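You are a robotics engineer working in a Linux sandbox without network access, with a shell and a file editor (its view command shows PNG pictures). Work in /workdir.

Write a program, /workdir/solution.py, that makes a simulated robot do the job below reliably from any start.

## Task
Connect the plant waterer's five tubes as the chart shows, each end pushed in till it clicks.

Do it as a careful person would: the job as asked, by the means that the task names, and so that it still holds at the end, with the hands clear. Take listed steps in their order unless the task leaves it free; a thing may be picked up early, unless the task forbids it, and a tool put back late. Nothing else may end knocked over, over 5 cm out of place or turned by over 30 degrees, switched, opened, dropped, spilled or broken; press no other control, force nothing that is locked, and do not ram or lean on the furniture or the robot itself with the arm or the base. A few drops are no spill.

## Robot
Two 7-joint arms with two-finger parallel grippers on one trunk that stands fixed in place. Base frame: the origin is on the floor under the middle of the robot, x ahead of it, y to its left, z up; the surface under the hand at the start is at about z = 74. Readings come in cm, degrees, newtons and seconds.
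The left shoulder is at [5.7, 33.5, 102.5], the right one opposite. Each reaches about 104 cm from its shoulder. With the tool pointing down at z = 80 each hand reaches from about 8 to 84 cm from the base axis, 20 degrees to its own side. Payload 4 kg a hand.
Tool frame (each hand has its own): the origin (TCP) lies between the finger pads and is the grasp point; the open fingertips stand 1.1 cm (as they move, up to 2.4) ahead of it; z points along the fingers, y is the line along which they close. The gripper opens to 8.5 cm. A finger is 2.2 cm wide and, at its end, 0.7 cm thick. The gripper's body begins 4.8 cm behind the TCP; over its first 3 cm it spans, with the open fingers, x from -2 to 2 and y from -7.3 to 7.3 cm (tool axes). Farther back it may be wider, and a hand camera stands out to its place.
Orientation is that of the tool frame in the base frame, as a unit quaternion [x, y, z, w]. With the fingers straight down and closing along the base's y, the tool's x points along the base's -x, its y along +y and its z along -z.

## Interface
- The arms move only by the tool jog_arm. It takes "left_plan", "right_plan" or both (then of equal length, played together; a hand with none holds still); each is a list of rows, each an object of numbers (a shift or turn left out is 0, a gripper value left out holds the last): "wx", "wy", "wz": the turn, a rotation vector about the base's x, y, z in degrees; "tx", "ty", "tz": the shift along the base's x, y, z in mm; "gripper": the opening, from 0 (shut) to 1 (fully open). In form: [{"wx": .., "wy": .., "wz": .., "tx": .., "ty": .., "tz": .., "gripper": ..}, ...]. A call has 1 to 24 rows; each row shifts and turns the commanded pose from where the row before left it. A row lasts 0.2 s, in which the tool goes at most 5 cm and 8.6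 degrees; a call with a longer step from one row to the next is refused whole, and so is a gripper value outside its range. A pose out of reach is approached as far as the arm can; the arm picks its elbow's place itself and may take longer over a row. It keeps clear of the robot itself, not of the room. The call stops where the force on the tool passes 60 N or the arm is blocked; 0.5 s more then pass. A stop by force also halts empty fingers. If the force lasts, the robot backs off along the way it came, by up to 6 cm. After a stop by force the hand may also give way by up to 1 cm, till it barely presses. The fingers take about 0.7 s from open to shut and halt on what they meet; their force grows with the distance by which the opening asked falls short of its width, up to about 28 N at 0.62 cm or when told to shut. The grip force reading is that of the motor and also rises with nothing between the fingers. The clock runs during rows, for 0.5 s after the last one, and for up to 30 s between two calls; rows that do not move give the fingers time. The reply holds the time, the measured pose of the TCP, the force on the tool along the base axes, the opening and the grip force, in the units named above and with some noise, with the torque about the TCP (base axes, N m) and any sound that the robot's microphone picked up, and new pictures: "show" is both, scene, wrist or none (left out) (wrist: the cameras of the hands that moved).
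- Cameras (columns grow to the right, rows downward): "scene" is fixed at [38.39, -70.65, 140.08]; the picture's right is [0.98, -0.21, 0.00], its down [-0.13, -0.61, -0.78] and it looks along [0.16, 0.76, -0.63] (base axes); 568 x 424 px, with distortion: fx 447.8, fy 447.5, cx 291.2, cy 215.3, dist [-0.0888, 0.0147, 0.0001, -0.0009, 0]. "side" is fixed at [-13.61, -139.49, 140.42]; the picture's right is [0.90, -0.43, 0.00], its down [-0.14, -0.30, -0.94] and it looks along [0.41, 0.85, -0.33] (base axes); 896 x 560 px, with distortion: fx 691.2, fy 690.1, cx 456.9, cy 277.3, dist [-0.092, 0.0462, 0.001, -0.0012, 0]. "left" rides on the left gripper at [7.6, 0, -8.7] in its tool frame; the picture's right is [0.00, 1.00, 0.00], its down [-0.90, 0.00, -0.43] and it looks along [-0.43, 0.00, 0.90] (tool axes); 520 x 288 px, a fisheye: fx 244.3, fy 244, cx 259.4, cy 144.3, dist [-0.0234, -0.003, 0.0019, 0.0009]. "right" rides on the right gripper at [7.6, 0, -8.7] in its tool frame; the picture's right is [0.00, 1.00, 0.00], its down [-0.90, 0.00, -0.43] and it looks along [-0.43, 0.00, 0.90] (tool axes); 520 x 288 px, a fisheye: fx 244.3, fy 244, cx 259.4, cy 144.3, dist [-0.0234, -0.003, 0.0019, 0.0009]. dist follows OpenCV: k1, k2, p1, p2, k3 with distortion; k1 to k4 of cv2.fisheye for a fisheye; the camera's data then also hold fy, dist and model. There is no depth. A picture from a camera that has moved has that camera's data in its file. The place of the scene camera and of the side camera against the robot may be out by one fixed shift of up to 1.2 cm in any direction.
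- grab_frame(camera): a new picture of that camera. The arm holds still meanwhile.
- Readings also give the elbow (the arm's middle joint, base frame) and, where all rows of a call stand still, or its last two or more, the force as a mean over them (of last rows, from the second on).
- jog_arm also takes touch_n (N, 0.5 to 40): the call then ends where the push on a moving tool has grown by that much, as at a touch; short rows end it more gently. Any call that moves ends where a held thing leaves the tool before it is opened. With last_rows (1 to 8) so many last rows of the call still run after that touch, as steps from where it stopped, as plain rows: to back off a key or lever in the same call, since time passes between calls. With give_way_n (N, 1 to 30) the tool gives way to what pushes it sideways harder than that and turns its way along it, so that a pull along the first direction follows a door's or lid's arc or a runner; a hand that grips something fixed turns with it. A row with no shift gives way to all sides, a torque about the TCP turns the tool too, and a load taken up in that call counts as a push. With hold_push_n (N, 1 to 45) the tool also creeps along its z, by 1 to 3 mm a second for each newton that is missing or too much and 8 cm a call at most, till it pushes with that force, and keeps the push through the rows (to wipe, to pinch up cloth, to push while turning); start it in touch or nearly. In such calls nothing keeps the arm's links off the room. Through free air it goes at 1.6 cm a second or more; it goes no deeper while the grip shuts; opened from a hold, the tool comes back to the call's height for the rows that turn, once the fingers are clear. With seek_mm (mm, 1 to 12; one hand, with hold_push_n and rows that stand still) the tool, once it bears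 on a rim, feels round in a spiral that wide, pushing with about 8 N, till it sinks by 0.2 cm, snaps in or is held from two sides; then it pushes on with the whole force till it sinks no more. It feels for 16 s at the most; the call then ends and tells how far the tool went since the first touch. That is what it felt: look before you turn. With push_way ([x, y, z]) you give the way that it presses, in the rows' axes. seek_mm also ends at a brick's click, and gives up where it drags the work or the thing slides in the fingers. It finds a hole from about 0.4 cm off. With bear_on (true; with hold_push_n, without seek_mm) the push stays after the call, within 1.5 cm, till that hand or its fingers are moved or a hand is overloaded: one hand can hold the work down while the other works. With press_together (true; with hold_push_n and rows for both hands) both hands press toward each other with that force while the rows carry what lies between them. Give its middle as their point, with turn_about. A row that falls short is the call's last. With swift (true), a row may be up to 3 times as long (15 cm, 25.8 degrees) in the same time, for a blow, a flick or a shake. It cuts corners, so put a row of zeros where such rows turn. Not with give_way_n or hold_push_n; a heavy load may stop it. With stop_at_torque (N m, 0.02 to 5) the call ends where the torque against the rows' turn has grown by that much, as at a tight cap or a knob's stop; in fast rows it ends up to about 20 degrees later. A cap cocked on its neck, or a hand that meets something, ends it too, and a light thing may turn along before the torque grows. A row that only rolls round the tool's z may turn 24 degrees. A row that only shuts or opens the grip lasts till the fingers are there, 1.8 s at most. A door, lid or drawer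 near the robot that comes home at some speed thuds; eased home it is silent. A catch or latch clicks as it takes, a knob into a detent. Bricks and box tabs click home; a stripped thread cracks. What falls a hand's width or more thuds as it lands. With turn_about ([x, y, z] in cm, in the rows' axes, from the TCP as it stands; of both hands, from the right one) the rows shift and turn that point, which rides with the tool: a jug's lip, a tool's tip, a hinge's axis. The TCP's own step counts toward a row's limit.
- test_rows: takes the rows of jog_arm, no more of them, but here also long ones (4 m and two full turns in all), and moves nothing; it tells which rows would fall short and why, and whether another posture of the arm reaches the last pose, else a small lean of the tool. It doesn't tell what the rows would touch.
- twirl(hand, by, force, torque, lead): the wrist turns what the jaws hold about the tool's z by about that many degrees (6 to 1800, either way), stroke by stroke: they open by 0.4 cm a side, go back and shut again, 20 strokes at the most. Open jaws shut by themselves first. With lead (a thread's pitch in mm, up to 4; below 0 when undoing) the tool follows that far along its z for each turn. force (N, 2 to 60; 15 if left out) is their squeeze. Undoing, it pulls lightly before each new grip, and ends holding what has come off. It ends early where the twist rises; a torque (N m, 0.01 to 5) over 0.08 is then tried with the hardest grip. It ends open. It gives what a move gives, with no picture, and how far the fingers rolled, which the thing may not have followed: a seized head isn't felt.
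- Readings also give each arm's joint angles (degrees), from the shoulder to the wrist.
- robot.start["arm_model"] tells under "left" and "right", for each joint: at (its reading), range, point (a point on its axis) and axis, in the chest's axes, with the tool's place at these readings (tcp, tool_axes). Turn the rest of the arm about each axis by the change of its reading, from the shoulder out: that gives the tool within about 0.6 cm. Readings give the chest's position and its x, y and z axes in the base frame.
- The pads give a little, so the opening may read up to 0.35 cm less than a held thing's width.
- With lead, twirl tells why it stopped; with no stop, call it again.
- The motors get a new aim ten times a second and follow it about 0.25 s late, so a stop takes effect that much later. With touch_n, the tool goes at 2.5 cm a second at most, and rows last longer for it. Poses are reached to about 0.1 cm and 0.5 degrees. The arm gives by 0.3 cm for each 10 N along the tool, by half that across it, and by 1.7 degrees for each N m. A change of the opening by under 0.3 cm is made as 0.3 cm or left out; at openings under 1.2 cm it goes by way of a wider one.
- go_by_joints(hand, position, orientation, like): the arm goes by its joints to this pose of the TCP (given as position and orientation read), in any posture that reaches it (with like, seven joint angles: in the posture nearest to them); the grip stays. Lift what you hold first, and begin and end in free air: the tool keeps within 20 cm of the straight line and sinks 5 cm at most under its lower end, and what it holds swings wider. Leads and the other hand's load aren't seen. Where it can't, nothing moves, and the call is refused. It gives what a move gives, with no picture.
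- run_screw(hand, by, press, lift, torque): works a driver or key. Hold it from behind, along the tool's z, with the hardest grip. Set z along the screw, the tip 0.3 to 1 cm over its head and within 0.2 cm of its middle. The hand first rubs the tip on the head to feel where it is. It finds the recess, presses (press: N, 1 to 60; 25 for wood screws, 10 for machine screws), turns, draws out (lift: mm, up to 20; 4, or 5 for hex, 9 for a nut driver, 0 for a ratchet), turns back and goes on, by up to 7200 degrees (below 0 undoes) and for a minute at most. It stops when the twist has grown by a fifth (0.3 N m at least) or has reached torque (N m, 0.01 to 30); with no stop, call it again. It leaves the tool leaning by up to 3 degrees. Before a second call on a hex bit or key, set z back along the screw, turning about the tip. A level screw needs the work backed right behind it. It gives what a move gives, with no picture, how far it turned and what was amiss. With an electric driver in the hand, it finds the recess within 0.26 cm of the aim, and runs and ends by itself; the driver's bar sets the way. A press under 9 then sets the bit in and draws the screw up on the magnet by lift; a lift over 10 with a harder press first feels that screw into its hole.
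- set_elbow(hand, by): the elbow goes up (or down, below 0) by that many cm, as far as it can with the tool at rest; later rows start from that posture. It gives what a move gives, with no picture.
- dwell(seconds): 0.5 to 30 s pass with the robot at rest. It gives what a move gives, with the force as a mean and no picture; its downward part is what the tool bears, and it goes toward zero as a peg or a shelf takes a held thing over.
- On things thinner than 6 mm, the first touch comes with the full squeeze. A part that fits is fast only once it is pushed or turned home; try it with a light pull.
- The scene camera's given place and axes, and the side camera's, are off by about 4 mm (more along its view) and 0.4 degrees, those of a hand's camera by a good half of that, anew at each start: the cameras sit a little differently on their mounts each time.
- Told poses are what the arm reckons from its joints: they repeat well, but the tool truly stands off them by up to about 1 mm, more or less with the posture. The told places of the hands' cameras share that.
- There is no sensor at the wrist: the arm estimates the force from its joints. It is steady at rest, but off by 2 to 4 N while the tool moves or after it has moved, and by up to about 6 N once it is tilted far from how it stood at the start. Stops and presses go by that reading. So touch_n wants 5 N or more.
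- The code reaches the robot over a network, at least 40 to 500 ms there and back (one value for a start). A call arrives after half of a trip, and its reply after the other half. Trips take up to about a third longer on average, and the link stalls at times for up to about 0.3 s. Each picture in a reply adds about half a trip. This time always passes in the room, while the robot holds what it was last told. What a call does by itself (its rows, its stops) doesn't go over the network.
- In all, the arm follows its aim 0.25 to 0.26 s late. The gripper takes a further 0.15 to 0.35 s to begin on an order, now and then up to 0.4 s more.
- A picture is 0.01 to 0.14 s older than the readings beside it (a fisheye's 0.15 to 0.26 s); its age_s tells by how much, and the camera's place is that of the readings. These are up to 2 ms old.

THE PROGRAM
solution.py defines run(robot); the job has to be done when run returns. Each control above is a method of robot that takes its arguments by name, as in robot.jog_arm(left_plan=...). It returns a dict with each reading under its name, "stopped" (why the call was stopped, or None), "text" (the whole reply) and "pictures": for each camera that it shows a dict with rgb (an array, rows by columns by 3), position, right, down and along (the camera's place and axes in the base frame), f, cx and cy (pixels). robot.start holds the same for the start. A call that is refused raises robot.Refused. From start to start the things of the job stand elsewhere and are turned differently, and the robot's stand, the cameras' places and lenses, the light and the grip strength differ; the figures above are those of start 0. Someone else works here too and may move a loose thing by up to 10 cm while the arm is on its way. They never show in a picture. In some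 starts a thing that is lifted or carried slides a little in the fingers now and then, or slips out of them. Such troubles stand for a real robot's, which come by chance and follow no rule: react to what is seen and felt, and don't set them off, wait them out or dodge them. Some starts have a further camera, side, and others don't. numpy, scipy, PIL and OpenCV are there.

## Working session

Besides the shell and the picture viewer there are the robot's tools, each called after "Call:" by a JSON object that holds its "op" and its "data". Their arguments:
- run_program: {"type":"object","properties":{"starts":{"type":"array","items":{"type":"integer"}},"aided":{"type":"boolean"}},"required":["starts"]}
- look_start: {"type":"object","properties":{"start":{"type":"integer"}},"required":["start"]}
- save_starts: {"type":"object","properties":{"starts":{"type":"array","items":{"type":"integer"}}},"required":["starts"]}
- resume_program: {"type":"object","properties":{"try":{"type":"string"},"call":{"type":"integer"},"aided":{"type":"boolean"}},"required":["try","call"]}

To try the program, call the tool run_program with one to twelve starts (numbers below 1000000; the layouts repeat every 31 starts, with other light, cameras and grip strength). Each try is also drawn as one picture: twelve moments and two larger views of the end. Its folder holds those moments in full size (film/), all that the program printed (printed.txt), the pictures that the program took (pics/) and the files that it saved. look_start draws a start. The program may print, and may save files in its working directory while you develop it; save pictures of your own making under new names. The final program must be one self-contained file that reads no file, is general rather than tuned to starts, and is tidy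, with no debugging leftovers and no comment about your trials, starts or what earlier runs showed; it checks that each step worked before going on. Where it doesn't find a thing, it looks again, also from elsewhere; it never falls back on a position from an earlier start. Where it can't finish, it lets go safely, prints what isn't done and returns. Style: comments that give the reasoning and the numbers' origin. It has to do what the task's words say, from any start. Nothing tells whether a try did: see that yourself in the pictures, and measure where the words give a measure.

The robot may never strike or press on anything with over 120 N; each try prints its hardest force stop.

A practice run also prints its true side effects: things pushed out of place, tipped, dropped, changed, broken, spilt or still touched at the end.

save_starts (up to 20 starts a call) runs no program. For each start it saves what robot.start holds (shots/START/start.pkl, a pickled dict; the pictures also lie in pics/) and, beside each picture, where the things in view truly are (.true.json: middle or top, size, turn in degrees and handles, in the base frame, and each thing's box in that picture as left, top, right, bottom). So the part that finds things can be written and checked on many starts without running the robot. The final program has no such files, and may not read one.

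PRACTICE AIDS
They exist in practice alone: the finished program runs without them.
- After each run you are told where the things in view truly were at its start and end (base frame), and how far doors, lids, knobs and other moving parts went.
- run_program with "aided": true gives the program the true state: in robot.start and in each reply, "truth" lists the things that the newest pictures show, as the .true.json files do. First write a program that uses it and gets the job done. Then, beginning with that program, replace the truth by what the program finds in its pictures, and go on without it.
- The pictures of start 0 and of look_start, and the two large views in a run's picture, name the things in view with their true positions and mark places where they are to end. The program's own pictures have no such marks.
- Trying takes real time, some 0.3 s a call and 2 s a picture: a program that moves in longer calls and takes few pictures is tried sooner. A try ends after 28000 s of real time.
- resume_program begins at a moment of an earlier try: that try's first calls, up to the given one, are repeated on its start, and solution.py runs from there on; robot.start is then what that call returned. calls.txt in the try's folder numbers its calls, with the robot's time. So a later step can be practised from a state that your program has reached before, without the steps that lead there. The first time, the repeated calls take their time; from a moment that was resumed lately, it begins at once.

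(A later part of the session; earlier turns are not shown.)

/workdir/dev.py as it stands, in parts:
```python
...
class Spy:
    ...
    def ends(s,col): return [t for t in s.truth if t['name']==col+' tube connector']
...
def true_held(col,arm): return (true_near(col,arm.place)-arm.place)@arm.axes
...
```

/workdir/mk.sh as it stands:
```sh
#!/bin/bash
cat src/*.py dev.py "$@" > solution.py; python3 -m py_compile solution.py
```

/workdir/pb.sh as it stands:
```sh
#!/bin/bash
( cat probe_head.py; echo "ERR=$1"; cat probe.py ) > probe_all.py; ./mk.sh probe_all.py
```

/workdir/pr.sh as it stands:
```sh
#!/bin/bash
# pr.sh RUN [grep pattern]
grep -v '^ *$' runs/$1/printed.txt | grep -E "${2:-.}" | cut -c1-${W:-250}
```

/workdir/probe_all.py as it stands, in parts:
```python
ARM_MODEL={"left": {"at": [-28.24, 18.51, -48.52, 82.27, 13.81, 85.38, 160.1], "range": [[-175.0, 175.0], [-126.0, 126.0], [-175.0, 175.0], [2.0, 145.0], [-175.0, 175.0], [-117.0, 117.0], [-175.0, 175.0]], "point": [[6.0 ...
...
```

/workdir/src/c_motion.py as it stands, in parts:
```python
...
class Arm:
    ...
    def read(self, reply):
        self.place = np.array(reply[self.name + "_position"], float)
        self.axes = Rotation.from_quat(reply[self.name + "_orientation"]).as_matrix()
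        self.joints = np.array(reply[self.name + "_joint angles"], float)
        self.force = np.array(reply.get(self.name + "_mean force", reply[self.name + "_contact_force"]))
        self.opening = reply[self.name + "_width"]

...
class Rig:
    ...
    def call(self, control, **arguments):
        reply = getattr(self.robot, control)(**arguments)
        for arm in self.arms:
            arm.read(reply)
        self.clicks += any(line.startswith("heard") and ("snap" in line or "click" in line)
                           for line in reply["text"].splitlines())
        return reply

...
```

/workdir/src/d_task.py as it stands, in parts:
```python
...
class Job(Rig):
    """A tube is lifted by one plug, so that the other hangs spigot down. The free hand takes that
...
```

View /workdir/tmp/a.png

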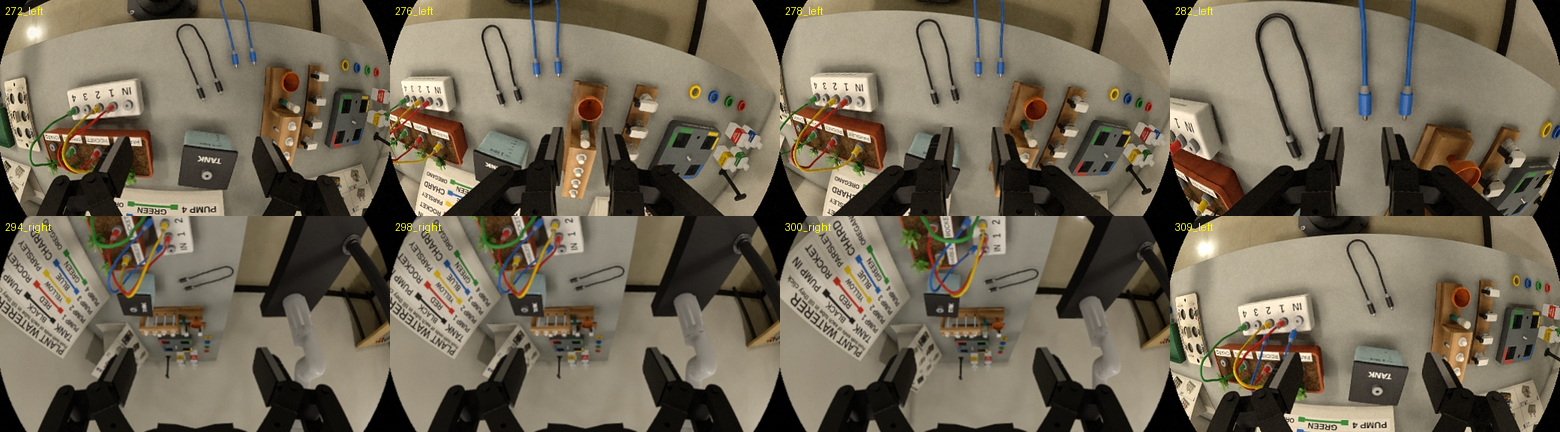

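```bash
cd /workdir && cat > probe.py <<'EOF'

def _run(robot):
    robot.start.setdefault('arm_model', ARM_MODEL)
    job=Job(robot); arm=job.left
    print('@',robot.start['text'][-120:])
    for k in range(8):
        r=robot.grab_frame(camera='left'); job.call('dwell',seconds=0.5 if k<5 else 4)
        E=SPY.ends('blue')
        print('@',SPY.t,'held',true_held('blue',arm),'w',arm.opening,[(e['centre'],e['tilt']) for e in E],r['stopped'])
EOF
./pb.sh 0
```

```text
(no output)
```

Call:
{"op": "resume_program", "data": {"try": "039_start184", "call": 249, "aided": true}}

```text
start 184: the program ran to its end; ended at 587 s after 16 calls; force stops 0; side effects: none; picture: runs/040_start184/film.png
truly, at the start (base frame, cm): blue tube middle [32.5, 29.5, 74.3]; blue tube connector middle [41.3, 33.5, 74.7], turned -79.0 degrees; blue tube connector middle [42.2, 29.2, 74.7], turned -79.0 degrees; black tube middle [40.5, 20.1, 74.4]; black tube connector middle [48.5, 25.5, 74.7], turned -69.0 degrees; black tube connector middle [50.0, 21.4, 74.7], turned -69.0 degrees; green tube middle [41.7, 12.8, 74.4]; green tube connector middle [51.1, 14.9, 74.7], turned -91.0 degrees; green tube connector middle [51.0, 10.4, 74.7], turned -91.0 degrees; red tube middle [32.2, -15.8, 74.3]; red tube connector middle [41.2, -12.1, 74.7], turned -81.0 degrees; red tube connector middle [41.8, -16.5, 74.7], turned -81.0 degrees; yellow tube middle [42.1, -31.2, 74.4]; yellow tube connector middle [50.1, -25.6, 74.7], turned -68.0 degrees; yellow tube connector middle [51.7, -29.7, 74.7], turned -68.0 degrees; dip tube middle [55.2, 40.5, 79.9], turned 90.0 degrees
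truly, at the end (base frame, cm): blue tube middle [55.3, -3.1, 89.2]; blue tube connector middle [52.5, -4.3, 80.2], turned 156.0 degrees; blue tube connector middle [53.6, -3.1, 80.6], turned 162.0 degrees; black tube middle [40.5, 20.1, 74.4]; black tube connector middle [48.5, 25.5, 74.7], turned -69.0 degrees; black tube connector middle [50.0, 21.4, 74.7], turned -69.0 degrees; green tube middle [57.0, -10.5, 91.0]; green tube connector middle [52.8, -9.9, 80.7], turned -27.0 degrees; green tube connector middle [62.7, -11.6, 82.9], turned -1.0 degrees; red tube middle [56.4, -2.7, 90.1]; red tube connector middle [51.9, 1.5, 80.7], turned 71.0 degrees; red tube connector middle [62.6, -3.4, 82.9], turned 41.0 degrees; yellow tube middle [57.2, 0.1, 90.8]; yellow tube connector middle [52.2, -2.3, 80.7], turned 67.0 degrees; yellow tube connector middle [62.4, 4.7, 82.9], turned 35.0 degrees; pot holder middle [56.0, -44.0, 75.8], turned 0.0 degrees
                                                                                                                                                                                                                                                                                                                                                                                                                                                                                                                                                                                                                                                                                                                                                                                                                                                                                                                                                                                                                                                                                                                                                                                                                                                                                                                                                                                                                                                                                    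                                                                                                                                                                                                                                                                                                                                                                                                                                                                                                                                                                                                                                                                                                                                                                                                                                                                                                                                                                                                                                                                                    
real 48 sim 587.3 calls 16
```

```bash
cd /workdir && r=$(ls runs | tail -1); W=190 ./pr.sh $r '^@|Error|Refus|stopped'; sed -n 244,254p runs/039_start184/calls.txt | tr '\n' ';'
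```

```text
@ of: [260.0, -110.0]
@ 565.0 held [-0.49  0.03  2.43] w 1.31 [([49.7, -4.0, 102.3], 18), ([41.6, 0.3, 118.9], 60)] None
@ 566.8 held [-0.48  0.03  2.44] w 1.31 [([49.7, -4.0, 102.3], 18), ([41.6, 0.3, 118.9], 60)] None
@ 568.4 held [-9.25  3.04 41.64] w 0.0 [([52.5, -4.3, 80.2], 29), ([53.6, -3.1, 80.6], 8)] None
@ 570.1 held [-9.25  3.04 41.63] w 0.0 [([52.5, -4.3, 80.2], 29), ([53.6, -3.1, 80.6], 8)] None
@ 571.8 held [-9.25  3.04 41.63] w 0.0 [([52.5, -4.3, 80.2], 29), ([53.6, -3.1, 80.6], 8)] None
@ 576.9 held [-9.25  3.04 41.63] w 0.0 [([52.5, -4.3, 80.2], 29), ([53.6, -3.1, 80.6], 8)] None
@ 582.1 held [-9.25  3.05 41.63] w 0.0 [([52.5, -4.3, 80.2], 29), ([53.6, -3.1, 80.6], 8)] None
@ 587.3 held [-9.25  3.05 41.63] w 0.0 [([52.5, -4.3, 80.2], 29), ([53.6, -3.1, 80.6], 8)] None
244 540.1 s jog_arm;245 545.3 s jog_arm;246 548.1 s jog_arm;247 550.3 s jog_arm;248 562.0 s go_by_joints;249 563.3 s jog_arm;250 565.1 s jog_arm;251 567.9 s dwell;252 568.5 s grab_frame;253 569.4 s jog_arm;254 570.5 s jog_arm;
```

```bash
cd /workdir && cat > t72.py <<'EOF'
import glob,re
import numpy as np
np.set_printoptions(precision=2,suppress=True,linewidth=200)
def vec(s): return np.array([float(x) for x in s.split()])
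rows=[]
for f in sorted(glob.glob('runs/0[23]*/printed.txt')):
    L=open(f).read().split('\n')
    for i,l in enumerate(L):
        m=re.search(r'\] picked (\w) \[([^]]*)\] F\[([^]]*)\] w([\d.]+) q\[[^]]*\] \[([^]]*)\] \[([^]]*)\]',l)
        if not m or 'nan' in l: continue
        near=[x for x in L[max(i-4,0):i] if '] near' in x]
        v=None
        for x in L[i+1:i+8]:
            if 'MISHAP' in x or 'INJECT' in x: break
            k=re.search(r'\] viewed .*\[([^]]*)\]\s*$',x)
            if k: v=vec(k.group(1)); break
        plan,true=vec(m.group(5)),vec(m.group(6))
        if v is None or not near or abs(plan[2]-2)>0.01 or abs(plan[0])>0.01: continue
        n=re.findall(r'\[([^]]*)\]',near[-1])
        rows.append((f[5:18],vec(m.group(2))[2],vec(n[2])[2],float(m.group(4)),*true[[0,2]],*v[[0,2]]))
A=np.array([r[1:] for r in rows]); print(len(A)); print('tcp z, est z, w, x0, z0, x1, z1')
for q in (0,5,50,95,100): print(q,np.percentile(A,q,axis=0))
for r in sorted(rows,key=lambda r:-r[-1])[:8]: print(r[0],np.array(r[1:]))
EOF
python3 t72.py; for s in 127 134; do W=230 ./pr.sh 026_start$s 'grasps|near|picked|MISHAP' | grep -B3 MISHAP | head -4; done
```

```text
177
tcp z, est z, w, x0, z0, x1, z1
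0 [76.59 74.65  1.35 -1.77  1.82 -1.71  1.77]
5 [76.64 74.67  1.39 -0.32  1.94 -0.34  1.88]
50 [76.71 74.7   1.4  -0.19  2.   -0.2   1.98]
95 [76.8  74.73  1.41 -0.04  2.09 -0.05  2.12]
100 [77.16 75.43  1.41  0.05  2.37  0.16  2.32]
027_start23/p [77.1  75.05  1.35 -0.7   2.37 -0.82  2.32]
025_start112/ [76.88 74.69  1.39 -0.14  2.18 -0.12  2.3 ]
028_start23/p [76.96 75.01  1.41 -0.4   2.24 -0.39  2.3 ]
027_start23/p [76.91 74.7   1.41 -0.13  2.21 -0.2   2.16]
027_start20/p [77.16 75.43  1.35 -0.26  2.15 -0.22  2.14]
024_start103/ [76.87 74.69  1.4  -0.06  2.17 -0.08  2.13]
024_start18/p [76.79 74.73  1.39 -0.23  2.09 -0.29  2.12]
027_start23/p [76.77 74.72  1.41 -0.19  2.07 -0.2   2.12]
[314 720s] grasps [(array([49., 30.]), 90, (3.6, 1.9), 2.1), (array([49., 30.]), 90, (-3.6, 1.9), 3.3), (array([50., 32.]), 90, (3.6, 1.9), 4.6), (array([50., 32.]), 90, (2.4, 1.9), 4.9), (array([49., 30.]), 55, (3.6, 1.9), 5.0)]
[317 731s] near 3.6 1.9 [49.4  30.27 74.7 ] [49.45 30.33 74.71] [ 0.97 -0.24 -0.05] 0.94 true [nan nan nan]
[320 739s] picked l [49.57 30.31 76.71] F[-0.59  1.11 -0.71] w0.58 q[-24  51 -45 105  48  48 149] [-0.  0.  2.] [nan nan nan]
[320 739s] MISHAP the left hand has no hold of the plug l [49.57 30.31 76.71] F[-0.59  1.11 -0.71] w0.58 q[-24  51 -45 105  48  48 149] | r [ 41.99 -26.96 114.02] F[ 0.44 -1.51 -1.01] w8.51 q[ -63   19  -77   84    0   86 -105]
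[243 535s] grasps [(array([33., 17.]), 90, (0.0, 2.8), 0.1), (array([33., 17.]), 55, (0.0, 2.8), 0.6), (array([33., 17.]), 90, (0.0, 1.9), 0.8), (array([33., 17.]), 45, (0.0, 2.8), 0.8), (array([33., 17.]), 90, (-1.2, 1.9), 1.1)]
[246 546s] near 0.0 2.8 [32.98 17.13 74.71] [32.98 17.18 74.73] [ 1.    0.   -0.06] 0.99 true [nan nan nan]
[248 552s] picked l [33.18 16.88 77.36] F[-2.35 -0.63  9.69] w1.12 q[ -4  43 -46 127  53  35  98] [0. 0. 2.] [nan nan nan]
[248 552s] MISHAP the left hand has no hold of the plug l [33.18 16.88 77.36] F[-2.35 -0.63  9.69] w1.12 q[ -4  43 -46 127  53  35  98] | r [ 41.95 -27.08 114.01] F[-0.04  0.91  0.15] w8.52 q[ -63   19  -77   85    0   86 -105]
```

```bash
cd /workdir && wc -l src/* && cat src/d_task.py
```

```text
   79 src/a_base.py
  493 src/b_vision.py
  245 src/c_motion.py
  644 src/d_task.py
 1461 total


# ---------------------------------------------------------------------------- the job

# The chart: each tube's port on the pump, the part and port at its far end, and the hand that
# serves the pump. The other hand comes from its own side, so the inner ports go first.
CHART = {"red": ("1", "trough", "ROCKET", "right"), "yellow": ("2", "trough", "PARSLEY", "right"),
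         "green": ("4", "trough", "OREGANO", "left"), "blue": ("3", "trough", "CHARD", "left"),
         "black": ("IN", "tank", "TANK", "right")}

LYING = TABLE + BARREL_R        # height of a plug on the table
RESTING = 88.0                  # and at most that of one that has fallen on the tank
ABOVE = 101.0                   # a TCP this high clears the finished tubes, which arch up to 97
LEVEL = np.array([heading(a) for a in range(0, 360, 10)])
PICK_OPENING = 2.8              # 0.7 cm to either side of a barrel, and still narrow among tubes
# Where the fingers may come down, in cm along a plug, and their opening. With another plug close
# beside it, they come down narrowly where there is room and then slide up to the barrel.
ENTRIES = [(0.0, PICK_OPENING)] + [(along, 1.9) for along in (0.0, 1.2, -1.2, 2.4, -2.4, 3.6, -3.6)]
TETHERED = 92.0                 # no higher goes a TCP with a tube that is fast in the light pump
RELEASE = 2.2                   # frees a seated plug without reaching the plants 2 cm from it
# For pushing, the fingers cross the barrel at this angle: the tube then passes the hand's body,
# and the pads bear on a line long enough to keep the plug from tipping.
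SLANT = 35.0
# The barrel's middle in that grip. With the plug home, the pads' lowest corner is 0.4 cm clear of the port.
HOLD = np.array([0.25, 0.0, 2.1])
SEAT = 1.1                      # how high a barrel's middle then stands over the port
IN_MOUTH = 0.65                 # how deep a spigot goes into its port before the catch
ENTERED = 0.35                  # deeper than this, it no longer stands on the rim
# A port's funnel catches a spigot 0.2 cm off, so spots 0.28 cm apart in a honeycomb leave no gap.
# These shifts (back toward the hand's camera, and sideways) are tried in turn, first those along
# the camera's line of sight, which is the least certain direction.
SHIFTS = ((0, 0), (-0.28, 0), (0.28, 0), (-0.14, 0.24), (-0.14, -0.24), (0.14, 0.24), (0.14, -0.24),
          (-0.55, 0), (0.55, 0), (0, 0.48), (0, -0.48))
# Points on the outside of a hand at PICK_OPENING, in the tool's frame: the corners of fingers,
# links and body (z, half sizes along x and y), and the camera.
HAND = np.array([[x * wide, y * long, z] for z, wide, long in
                 ((0, 1.1, 2.3), (-2.2, 1.4, 4.6), (-4.3, 1.9, 5.6), (-6.4, 2, 6.6), (-9, 2, 6.6), (-9, 3.8, 3))
                 for x in (1, -1) for y in (1, -1)] + [[9.5, y, -7.5] for y in (2.5, -2.5)])


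def shifted(pose, offset):
    """The pose moved along its own axes."""
    return pose[0] + pose[1] @ offset, pose[1]


def raised(pose, height):
    return np.r_[pose[0][:2], height], pose[1]


def slant_pose(plug, out, slant=SLANT, hold=HOLD):
    """The hand on a plug, coming from the side out, with its fingers slanting toward the spigot."""
    out = unit(out - out @ plug.axis * plug.axis)
    cos, sin = np.cos(np.radians(slant)), np.sin(np.radians(slant))
    x, z = sin * plug.axis + cos * out, cos * plug.axis - sin * out
    axes = np.column_stack([x, np.cross(z, x), z])
    return plug.place - axes @ hold, axes


def grasps(plug):
    """The ways to pick up a plug, as (slant, pose). Square across it is best. Leaning back over
    the tube keeps the hand's wide links off tall things beside the plug."""
    if plug.axis[2] < -0.7:         # it hangs or stands on its spigot
        return [(SLANT, slant_pose(plug, heading(a))) for a in range(90, 271, 30)]
    # The shut fingertips are at z = 2.37 and stay 0.2 cm or more over what the plug lies on.
    place, axes = slant_pose(plug, Z, 90, np.array([0, 0, 2.0]))
    found = [(90, (place, axes * [-1, -1, 1]))]
    for slant, ahead in ((55, 0.4), (45, 0.45), (35, 0.3)):
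        cos, sin = np.cos(np.radians(slant)), np.sin(np.radians(slant))
        hold = [-1.1, 0, 2.37] + 0.5 * np.array([cos, 0, -sin]) + ahead * np.array([sin, 0, cos])
        found.append((slant, slant_pose(plug, Z, slant, hold)))
    return found


def footprint(pose, opening, plug):
    """Where the fingers stand low enough to meet a barrel that lies beside this plug."""
    finger = grid([-1.1, opening / 2 + 0.15, 0], [1.1, opening / 2 + 0.7, 2.37], (0.44, 0.27, 0.59)).reshape(-1, 3)
    points = pose[0] + np.r_[finger, finger * [1, -1, 1]] @ pose[1].T
    return points[points[:, 2] < plug.place[2] + 0.8] * [1, 1, 0] + plug.place[2] * Z


def slant_of(held):
    """The angle from the fingers to a held plug's spigot; above 0 toward the camera."""
    return float(np.degrees(np.arctan2(held.axis[0], held.axis[2])))


def spare(held):
    """How much farther a held plug stands out of the fingers than in the grip for pushing."""
    return float((held.place - HOLD) @ held.axis)


class Job(Rig):
    """A tube is lifted by one plug, so that the other hangs spigot down. The free hand takes that
    one in the grip for pushing; then the first plug is let hang and taken likewise. Both hands
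    carry the plugs to their ports and push them home, the pump's first.

    What comes next always follows from what the hands hold, so the job goes on after a mishap.
    """

    def __init__(self, robot):
        super().__init__(robot)
        self.parts = make_parts()
        self.todo = list(CHART)
        self.seated = {}            # by colour: the place of its plug in the pump
        self.tried = []             # grasps begun, as (place, slant, entry), so as not to repeat a bad one
        self.ghosts = []            # places where a closer look showed no plug to pick up
        self.undone = {}            # by colour: what is amiss with a tube that was given up
        self.misses = 0             # mishaps since the last step that worked
        self.begun = None           # the colour of the tube that was lifted last
        self.slant = SLANT          # for taking the next hanging plug
        self.choose(self.todo[0])

    def choose(self, colour):
        self.colour = colour
        self.near = self.left if CHART[colour][3] == "left" else self.right
        self.far = self.other(self.near)

    def home(self, arm):
        """The azimuth from which a hand takes a hanging plug. At right angles to each other the
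        hands stay apart, and each is turned as it will be at its port."""
        return 180 - 5 * arm.side if arm is self.near else 92 * arm.side

    def holders(self):
        return [arm for arm in (self.near, self.far) if arm.held]

    def park(self, arm):
        self.travel(arm, (np.array([42, 27 * arm.side, 114.0]), tool_axes(self.home(arm), 20)), FULL_OPENING)

    # ------------------------------------------------------------------------ finding

    def survey(self):
        """Finds each camera's place on its hand, and the pump, the trough and the tank."""
        shots = {arm: [] for arm in self.arms}
        for x, tilt in ((38, 0), (45, 22)):
            for arm in self.arms:
                self.travel(arm, (np.array([x, 16 * arm.side, 109.0]), tool_axes(180, tilt)), FULL_OPENING)
                shots[arm].append((self.bare_look(arm), arm.pose))
                arm.grey = shots[arm][0][0].grey
        views = []
        for arm in self.arms:
            arm.mount = find_mount(*zip(*shots[arm]))
            dbg('mount', arm.mount)
            for view, (place, axes) in shots[arm]:
                view.eye += axes @ arm.mount
                for corners in finger_bodies(FULL_OPENING):
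                    view.hide(place + corners @ axes.T)
                views.append(view)
        for x, y in ((50, 14), (36, 20), (56, 22)):
            if self.find_parts(views):
                return
            for arm in self.arms:
                self.travel(arm, (np.array([x, y * arm.side, 112.0]), tool_axes(180, 12)))
                views.append(self.look(arm))
        raise Mishap("the pump, the trough or the tank isn't in sight")

    def find_parts(self, views):
        """The pump stands within reach of both hands, and the others within a tube's length of it."""
        pump = self.parts["pump"]
        regions = ("pump", (25, -25), (65, 25)), ("trough", (4, -20), (26, 12)), ("tank", (0, 8), (28, 38))
        for name, low, high in regions:
            part, origin = self.parts[name], np.zeros(2) if name == "pump" else pump.place[:2]
            score, part.place, part.yaw = part.match(views, origin + low, origin + high)
            dbg(name, score, part.place, part.yaw)
            if score < 0.55:
                return False
        return True

    def recheck(self, part, view):
        """Follows a part that has been moved: it then matches better somewhere else. A port's
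        pitch away or more, chance matches reach 0.6, so such a one has to be clearly better."""
        spot = part.place[:2]
        there = part.match([view], spot - 1.2, spot + 1.2, part.yaw + np.array([-3, 0, 3]))[0]
        score, place, yaw = part.match([view], spot - 12, spot + 12)
        dbg('recheck', there, score, place - part.place, yaw - part.yaw)
        if score > 0.45 and score - there > (0.002 if dist(place[:2], spot) < 3 else 0.02 if score > 0.62 else 0.08):
            part.place, part.yaw = place, yaw

    def overlook(self, arm, x, y, tilt):
        """A picture from 42 cm up, x ahead of the pump and y to the hand's own side of it."""
        axes = tool_axes(180, tilt)
        eye = np.r_[self.parts["pump"].place[:2] + [x, y * arm.side], TABLE + 42]
        self.park(self.other(arm))
        self.travel(arm, (eye - axes @ CAMERA, axes), FULL_OPENING)
        return self.look(arm)

    def settle(self, views, colour, plug):
        """Fits a plug; the table gives the height of one that lies on it better than the pictures."""
        fitted = refine_plug(views, colour, plug)
        if fitted.place[2] < LYING + 0.3:
            fitted = refine_plug(views, colour, Plug([*fitted.place[:2], LYING], fitted.axis), (0.6, 0.6, 0.03))
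        return fitted

    def loose_plugs(self, views, colour, places, axes):
        """Over 0.8 of a plug's outline meets an edge, and under 0.7 for a tube's bend or a shadow."""
        plugs = [self.settle(views, colour, plug) for plug in find_plugs(views, colour, places, axes, 4)
                 if plug.score > 0.55 and max(tail_score(view, colour, plug) for view in views) > 0.55]
        barred = self.ghosts + ([self.seated[colour]] if colour in self.seated else [])
        return [plug for plug in plugs if plug.score > 0.72 and all(dist(plug.place, spot) > 2 for spot in barred)]

    def next_tube(self):
        """Looks over the table for the next tube, and gives one of its plugs. A tube that lies
        on others goes before them, and so does one that was dropped, or it would be buried."""
        first = self.right if self.todo[0] in ("red", "yellow") else self.left
        colours = [self.begun] if self.begun in self.todo else self.todo
        pump, views = self.parts["pump"].place * [1, 1, 0], {first: [], self.other(first): []}

        def room(arm, top, step):
            return grid(pump + [-NEAR_EDGE, 22 * arm.side - 24, LYING], pump + [22, 22 * arm.side + 24, top], step)

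        # Leaning back a little, a camera sees whole tubes up to the table's edge.
        for x, y in ((-10, 22), (-3, 13)):
            for arm in views:
                views[arm].append(view := self.overlook(arm, x, y, -10))
                self.recheck(self.parts["pump"], view)
                places = room(arm, LYING, 0.15).reshape(-1, 3)
                found = {c: plugs[0] for c in colours if (plugs := self.loose_plugs([view], c, places, LEVEL))}
                under = {c: lies_under(view, c, [o for o in found if o != c], places - 0.3 * Z) for c in found}
                dbg('found', {c: (found[c].place[:2], round(found[c].score, 2), round(under[c], 2)) for c in found})
                if found:
                    self.choose(min(found, key=lambda c: max(under[c], 0.45)))
                    return found[self.colour]
        # None lies flat on the table, so each hand's two pictures are searched in depth.
        for arm in views:
            for colour in colours:
                for plug in self.loose_plugs(views[arm], colour, room(arm, RESTING, 0.3), directions(-Z, 125, 15)):
                    self.choose(colour)
                    return plug
        self.ghosts, self.begun = [], None
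        raise Mishap("no loose plug is in sight")

    # ------------------------------------------------------------------------ taking

    def best_grasp(self, arm, views, plugs):
        """The plug, pose and entry that leave the hand most room. In the costs, 1 is about as bad
        as a finger on a tube, or as one corner of the hand in some thing."""
        options = []
        for plug in plugs:
            crowds = [crowding(view, plug.place) for view in views]
            # Where a tube crosses itself, the spigot of its lower strand is raised; lifting that
            # one would hook the other.
            own = 2 * max(0.9 - plug.score, 0) + 8 * np.clip(plug.axis[2], 0, 0.15)
            for slant, (place, axes) in grasps(plug):
                lean = angle_between(-Z, axes[:, 2])
                # A tube that is fast in the pump can't hang, so its grip has to do for the push.
                if lean > 50 or self.colour in self.seated and slant > 45:
                    continue
                places = place + np.outer([along for along, _ in ENTRIES], plug.axis * [1, 1, 0])
                hands = places[:, None] + HAND @ axes.T
                bumps = (np.min([clutter(view, hands, self.parts) for view in views], axis=0)
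                         + sum(ramp(part.gap(hands), 1.3, -1.3) for part in self.parts.values())).sum(1)
                for entry, start, bump in zip(ENTRIES, places, np.maximum(bumps, bumps[0])):
                    spots = footprint((start, axes), entry[1], plug)
                    crowd = np.mean([view.at(image, spots) for view, image in zip(views, crowds)], axis=0).max()
                    again = sum((s == slant) + (e == entry) for p, s, e in self.tried if dist(p, plug.place) < 1.5)
                    cost = own + 0.02 * lean + bump + 5 * crowd ** 3 + 0.2 * abs(entry[0]) + again
                    options.append((cost + 0.3 * (entry != ENTRIES[0]), plug, slant, (place, axes), entry))
        options.sort(key=lambda option: option[0])
        dbg('grasps', [(o[1].place[:2].round(), o[2], o[4], round(float(o[0]), 1)) for o in options[:5]])
        for _, plug, slant, pose, entry in options[:12]:
            if arm.reaches(shifted(pose, [0, 0, -7])):
< truncated lines 266-376 >
... := min(below[2] - plug.place[2], 10) if plug else 8) > 3:
            # It hangs among the finished tubes. To go higher, the wrist has to lean toward its shoulder.
            lean = turn(np.cross(Z, holder.points[1] - holder.place), 1.5 * rise)
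            self.move({holder: (holder.place + rise * Z, lean @ holder.axes)}, 2, must_arrive=False)
            plug = self.spot_hanging(arm, below, back)
            dbg('raised', rise, *(plug and (plug.place, plug.axis, plug.score, 'true', true_near(self.colour, plug.place)) or ()))
        if not plug:
            raise Mishap("the hanging plug isn't in sight")
        self.close_on(arm, plug)

    def close_on(self, arm, plug):
        """Brings the fingers round a hanging plug and shuts them. It may still creep, so only
        pictures from near by count: two from 6.5 cm off, and one from between the fingers."""
        out, views = heading(self.home(arm)), []
        for side in (-3.8, 3.8):
            self.feel(arm, shifted(slant_pose(plug, out, self.slant), [0, side, -6.5]))
            views.append(self.look(arm))
        plug = self.hanging_plug(views, grid(plug.place - 1.5, plug.place + 1.5, 0.15), directions(plug.axis, 12, 5))
        if not plug:
            raise Mishap("the hanging plug has moved")
        dbg('close', plug.place, plug.axis, plug.score, 'true', true_near(self.colour, plug.place) - plug.place)
        pose = slant_pose(plug, out, self.slant)
        self.move({arm: shifted(pose, [0, 0, -5])}, opening={arm: 4.0})
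        self.move({arm: pose}, 1.5)
        views.append(last := self.look(arm))
        dbg('last', dist(refine_plug([last], self.colour, plug).place, plug.place), 'true', (true_near(self.colour, plug.place) - plug.place) @ arm.axes)
        # One picture alone places a plug to within 1 cm.
        if not shows(last, self.colour, plug) or dist(refine_plug([last], self.colour, plug).place, plug.place) > 1.2:
            self.slant = SLANT + 8      # gives the tube 1.5 cm more room beside the hand's body
            raise Mishap("the hand has pushed the hanging plug aside")
        held = arm.to_tool(refine_plug(views, self.colour, plug))
        self.grip(arm, Plug(held.place * [1, 0, 1], held.axis * [1, 0, 1]))     # the pads centre it
        arm.ready, self.slant = True, SLANT
        dbg('took', state(arm), arm.held.place, 'true', true_held(self.colour, arm))

    def let_hang(self, arm):
        """Lets this hand's plug hang from the other hand, from close by so that it swings little."""
        holder, out = self.other(arm), heading(self.home(arm))
        pose, below, _ = self.hanging_pose(holder)
        self.move({holder: pose, arm: (below + 11.5 * out + 5 * Z, arm.axes)}, 2)
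        dbg('swap', state(*self.arms), true_held(self.colour, holder))
        self.let_go(arm, FULL_OPENING)
        self.move({arm: (below + 16 * out + 12 * Z + (8 * arm.side * Y if arm is self.near else 0), arm.axes)})

    def lay_down(self, arm):
        """Puts the held plug on the table beside the pump. A loose tube then runs away from the
        table's edge, and one that is fast in the pump arches back from a plug that points ahead."""
        tethered, pump = self.colour in self.seated, self.parts["pump"].place * [1, 1, 0]
        spot = pump + [2 if tethered else -8, 19 * arm.side, 0]
        axes = tool_axes(180 * ((slant_of(arm.held) > 0) != tethered))
        self.travel(arm, (spot + (TETHERED if tethered else 119) * Z, axes))
        self.feel(arm, (spot + (LYING + 3) * Z, axes), must_arrive=False)
        self.let_go(arm, PICK_OPENING)

    # ------------------------------------------------------------------------ plugging in

    def target(self, arm):
        inlet, part, outlet, _ = CHART[self.colour]
        return (self.parts["pump"], inlet) if arm is self.near else (self.parts[part], outlet)

    def port(self, arm):
        part, name = self.target(arm)
        return part.port(name)

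    def approach(self, arm):
        """The azimuth toward which a hand leans at its port. At the trough it is 22 degrees off
        the row, which keeps the far finger off the plant behind the port."""
        part = self.target(arm)[0]
        if arm is self.near:
            return 180 + part.yaw
        return part.yaw + 112 * arm.side if part is self.parts["trough"] else 95 * arm.side

    def over_port(self, arm, height, back=0.0, side=0.0):
        """The pose that holds the plug upright with its spigot so high over the port."""
        azimuth = self.approach(arm)
        axes = tool_axes(azimuth, slant_of(arm.held))
        tip = self.port(arm) + height * Z + back * heading(azimuth) + side * heading(azimuth + 90)
        return tip - axes @ arm.held.tip, axes

    def find_ports(self, arms):
        """Carries the plugs toward their ports, and finds these and the plugs in pictures on the way."""
        def high():
            return {arm: self.over_port(arm, 100 - self.port(arm)[2], 2.5) for arm in arms}

        # Nearly upright, or else from where it is parked, the pump's hand sees the parts whole,
        # which tells one port from the next.
        both, poses = len(arms) == 2, high()
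        if both:
            self.move({**poses, self.near: (poses[self.near][0] + 3 * Z, tool_axes(self.approach(self.near), 15))}, 2)
        view = self.look(self.near)
        for arm in arms:
            self.recheck(self.target(arm)[0], view)
        dbg('over', state(*self.arms), *[true_held(self.colour, a) for a in self.arms])
        if both:
            self.move(high(), 2)
        shots = {arm: [] for arm in arms}
        for height, side in ((10 if both else 5.5, 0), (4.5, 3.5), (4.5, -3.5)):
            self.move({arm: self.over_port(arm, height, 2.5, side) for arm in arms}, 2, may_unwind=not both)
            for arm in arms:
                shots[arm].append((self.look(arm), arm.to_room(arm.held)))
        for arm in arms:
            views, plugs = zip(*shots[arm])
            place, share = find_port(views, self.port(arm), 1.5)
            dbg('port', self.port(arm), place, share)
            if share < 0.5 + 0.2 * dist(place[:2], self.port(arm)[:2]):     # a port has 0.7 or more
                raise Mishap("a port isn't where it should be")
            part = self.target(arm)[0]
            part.place = part.place + (place - self.port(arm)) * [1, 1, 0]
            slide = slide_of(views, self.colour, plugs)
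            dbg('slide', arm.name, slide, 'true', (true_held(self.colour, arm) - arm.held.place) @ arm.held.axis)
            if abs(slide) > 0.22:   # less is within the measure's scatter
                arm.held = Plug(arm.held.place + slide * arm.held.axis, arm.held.axis)
            # Farther back the spigot can't get into the mouth; farther out the pads barely hold.
            if both and abs(spare(arm.held)) > 0.8:
                arm.ready = False
                raise Mishap(f"the plug has slid in the {arm.name} hand")

    def depth(self, arm):
        """How deep the spigot is in its port: 0 on the rim and 1 at home."""
        return self.port(arm)[2] - arm.to_room(arm.held).tip[2]

    def push(self, arm, force):
        """One push, which eases off once it has reached the force. The rows lean a little toward
        the shoulder, as the arm gives the other way when it presses."""
        step = 2.0 * (0.17 * unit((arm.points[1] - arm.place) * [1, 1, 0]) - Z)
        self.jog({arm: [dict(zip(("tx", "ty", "tz"), map(float, step)))] * 16}, touch_n=force)
        dbg('pushed', arm.name, arm.to_room(arm.held).tip - self.port(arm), arm.force, arm.opening, self.clicks, true_held(self.colour, arm))

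    def regrip(self, arm):
        """Takes a plug anew while it stands in the port's mouth. One that doesn't stand there
        gets away, and is then taken again as it hangs."""
        held = Plug(arm.held.place - spare(arm.held) * arm.held.axis, arm.held.axis)
        self.let_go(arm, RELEASE)
        height = self.port(arm)[2] - IN_MOUTH - (arm.axes @ held.tip)[2]
        self.move({arm: raised(arm.pose, height)}, 0.5, must_arrive=False)
        self.grip(arm, held)
        dbg('regrip', arm.held.place, true_held(self.colour, arm), [(e['centre'], e['tilt']) for e in SPY.ends(self.colour)])

    def push_home(self, arm):
        """Pushes till the plug clicks, which takes some 16 N, and tells whether it did.

        A plug that bears on the rim or jams aslant is eased up and shifted. Once in the mouth it
        is never pulled out, for it sticks there hard enough to lift the pump.
        """
        clicks = self.clicks
        for attempt, (back, side) in enumerate(SHIFTS):
            # On the rim the harder push would tip the plug in the fingers, which passes for depth.
            force = 28 if attempt > 1 and self.depth(arm) > ENTERED else 22
            if attempt:
                dbg('shift', back, side)
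                self.move({arm: self.over_port(arm, min(0.25 - self.depth(arm), 0.3), back, side)}, 0.5,
                          must_arrive=False)
            for again in (False, True):
                if self.clicks == clicks:
                    self.push(arm, force)
                if self.clicks > clicks:
                    return True
                # With the plug too far back in the fingers, their tips meet the port before it is home.
                bottomed = self.depth(arm) - spare(arm.held) > 1.1
                jammed = self.depth(arm) > ENTERED and attempt > 0 and attempt % 2 == 0
                if again or not (bottomed or jammed):
                    break
                self.regrip(arm)
        if self.depth(arm) > ENTERED:
            return False
        arm.ready = self.colour in self.seated      # if it can, it takes the plug anew
        raise Mishap("the plug doesn't go into its port")

    def plug_in(self):
        arms = self.holders()
        self.find_ports(arms)
        for height, back, speed in ((4.0, 2.5, 2), (3.5, 0, 2), (0.4, 0, 1)):
            self.move({arm: self.over_port(arm, height, back) for arm in arms}, speed)
        dbg('hover', state(*self.arms), *[true_held(self.colour, a) for a in self.arms])
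        for arm in arms:
            if not self.push_home(arm):
                self.undone[self.colour] = "has an end that didn't click"
            self.seated.setdefault(self.colour, self.port(arm) + SEAT * Z)
            self.let_go(arm, RELEASE)
        self.todo.remove(self.colour)
        dbg('DONE', self.colour)
        self.withdraw()

    # ------------------------------------------------------------------------ the whole

    def withdraw(self):
        """Takes the hands up and apart. An empty one first backs out the way it came."""
        empty = [arm for arm in self.arms if not arm.held]
        for arm in empty:
            if arm.opening < RELEASE - 0.3:
                self.let_go(arm, PICK_OPENING)
        if backing := [arm for arm in empty if arm.place[2] < ABOVE or arm.opening < 8 and self.other(arm).held]:
            self.move({arm: shifted(arm.pose, [0, 0, -6]) for arm in backing}, 1.5, must_arrive=False)
        goals = {}
        for arm in self.arms:
            height = TETHERED if arm.held and self.colour in self.seated else ABOVE + 3
            if arm.place[2] < height:
                lean, spin = lean_and_spin(arm.axes)
                goals[arm] = raised((arm.place, tool_axes(spin, min(np.degrees(np.linalg.norm(lean)), 25))), height)
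        if goals:
            self.move(goals, 3, must_arrive=False)
        if len(empty) == 2:
            self.move({arm: (np.array([44, 25 * arm.side, 112.0]), tool_axes(lean_and_spin(arm.axes)[1]))
                       for arm in self.arms}, may_unwind=True, must_arrive=False)
        elif empty and self.colour in self.seated:
            self.park(empty[0])

    def step(self):
        holders = self.holders()
        if not holders:
            self.pick_up(self.next_tube())
        elif self.misses >= 3 or self.colour not in self.todo:      # begin this tube anew
            self.let_hang(holders[0]) if len(holders) == 2 else self.lay_down(holders[0])
            self.withdraw()
            if self.holders():
                return
        elif len(holders) == 1 and self.colour not in self.seated:
            self.take_hanging(self.other(holders[0]))
        elif not all(arm.ready for arm in holders):
            self.let_hang(next(arm for arm in holders if not arm.ready))
        else:
            self.plug_in()
        self.misses = 0

    def connect_all(self):
        mishaps, shaken = dict.fromkeys(CHART, 0), False
        while (self.todo or self.holders()) and sum(mishaps.values()) < 60:
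            try:
                if shaken:
                    shaken = False
                    self.withdraw()
                self.step()
            except (Mishap, self.robot.Refused) as mishap:
                colour = self.colour if self.colour in self.todo or self.holders() or not self.todo else self.todo[0]
                print(f"{colour} tube: {mishap}")
                dbg('MISHAP', mishap, state(*self.arms))
                shaken, self.misses = True, self.misses + 1
                mishaps[colour] += 1
                if mishaps[colour] >= 10 and colour in self.todo:
                    self.todo.remove(colour)
                    self.undone[colour] = "is in the pump only" if colour in self.seated else "isn't connected"
        self.undone.update(dict.fromkeys(self.todo, "isn't connected"))
        if shaken or self.holders():
            for arm in self.holders():
                self.let_go(arm, PICK_OPENING)
            with contextlib.suppress(Mishap, self.robot.Refused):
                self.withdraw()

    def inspect(self):
        """A last look that no plug was pulled out again. In its port a plug scores about 0.5 to 1,
        and an empty port under 0.4."""
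        views = [self.overlook(arm, -10, 14, 10) for arm in self.arms]
        self.park(self.right)
        for colour, (inlet, part, outlet, _) in CHART.items():
            for port in (self.parts["pump"].port(inlet), self.parts[part].port(outlet)):
                places = grid(port + [-1.2, -1.2, SEAT], port + [1.2, 1.2, SEAT], 0.15).reshape(-1, 3)
                dbg('seat', colour, np.array([plug_scores(view, colour, places, -Z[None]).max() for view in views]))
                if max(plug_scores(view, colour, places, -Z[None]).max() for view in views) < 0.45:
                    self.undone.setdefault(colour, "isn't seen in both of its ports")


def run(robot):
    job = Job(robot)
    try:
        job.survey()
    except Mishap as mishap:
        print(f"Not done, no tube is connected: {mishap}.")
        return
    job.connect_all()
    with contextlib.suppress(Mishap, robot.Refused):
        job.inspect()
    for colour, fault in job.undone.items():
        print(f"Not done: the {colour} tube {fault}.")
    if not job.undone:
        print("All five tubes are connected; each end clicked.")
```

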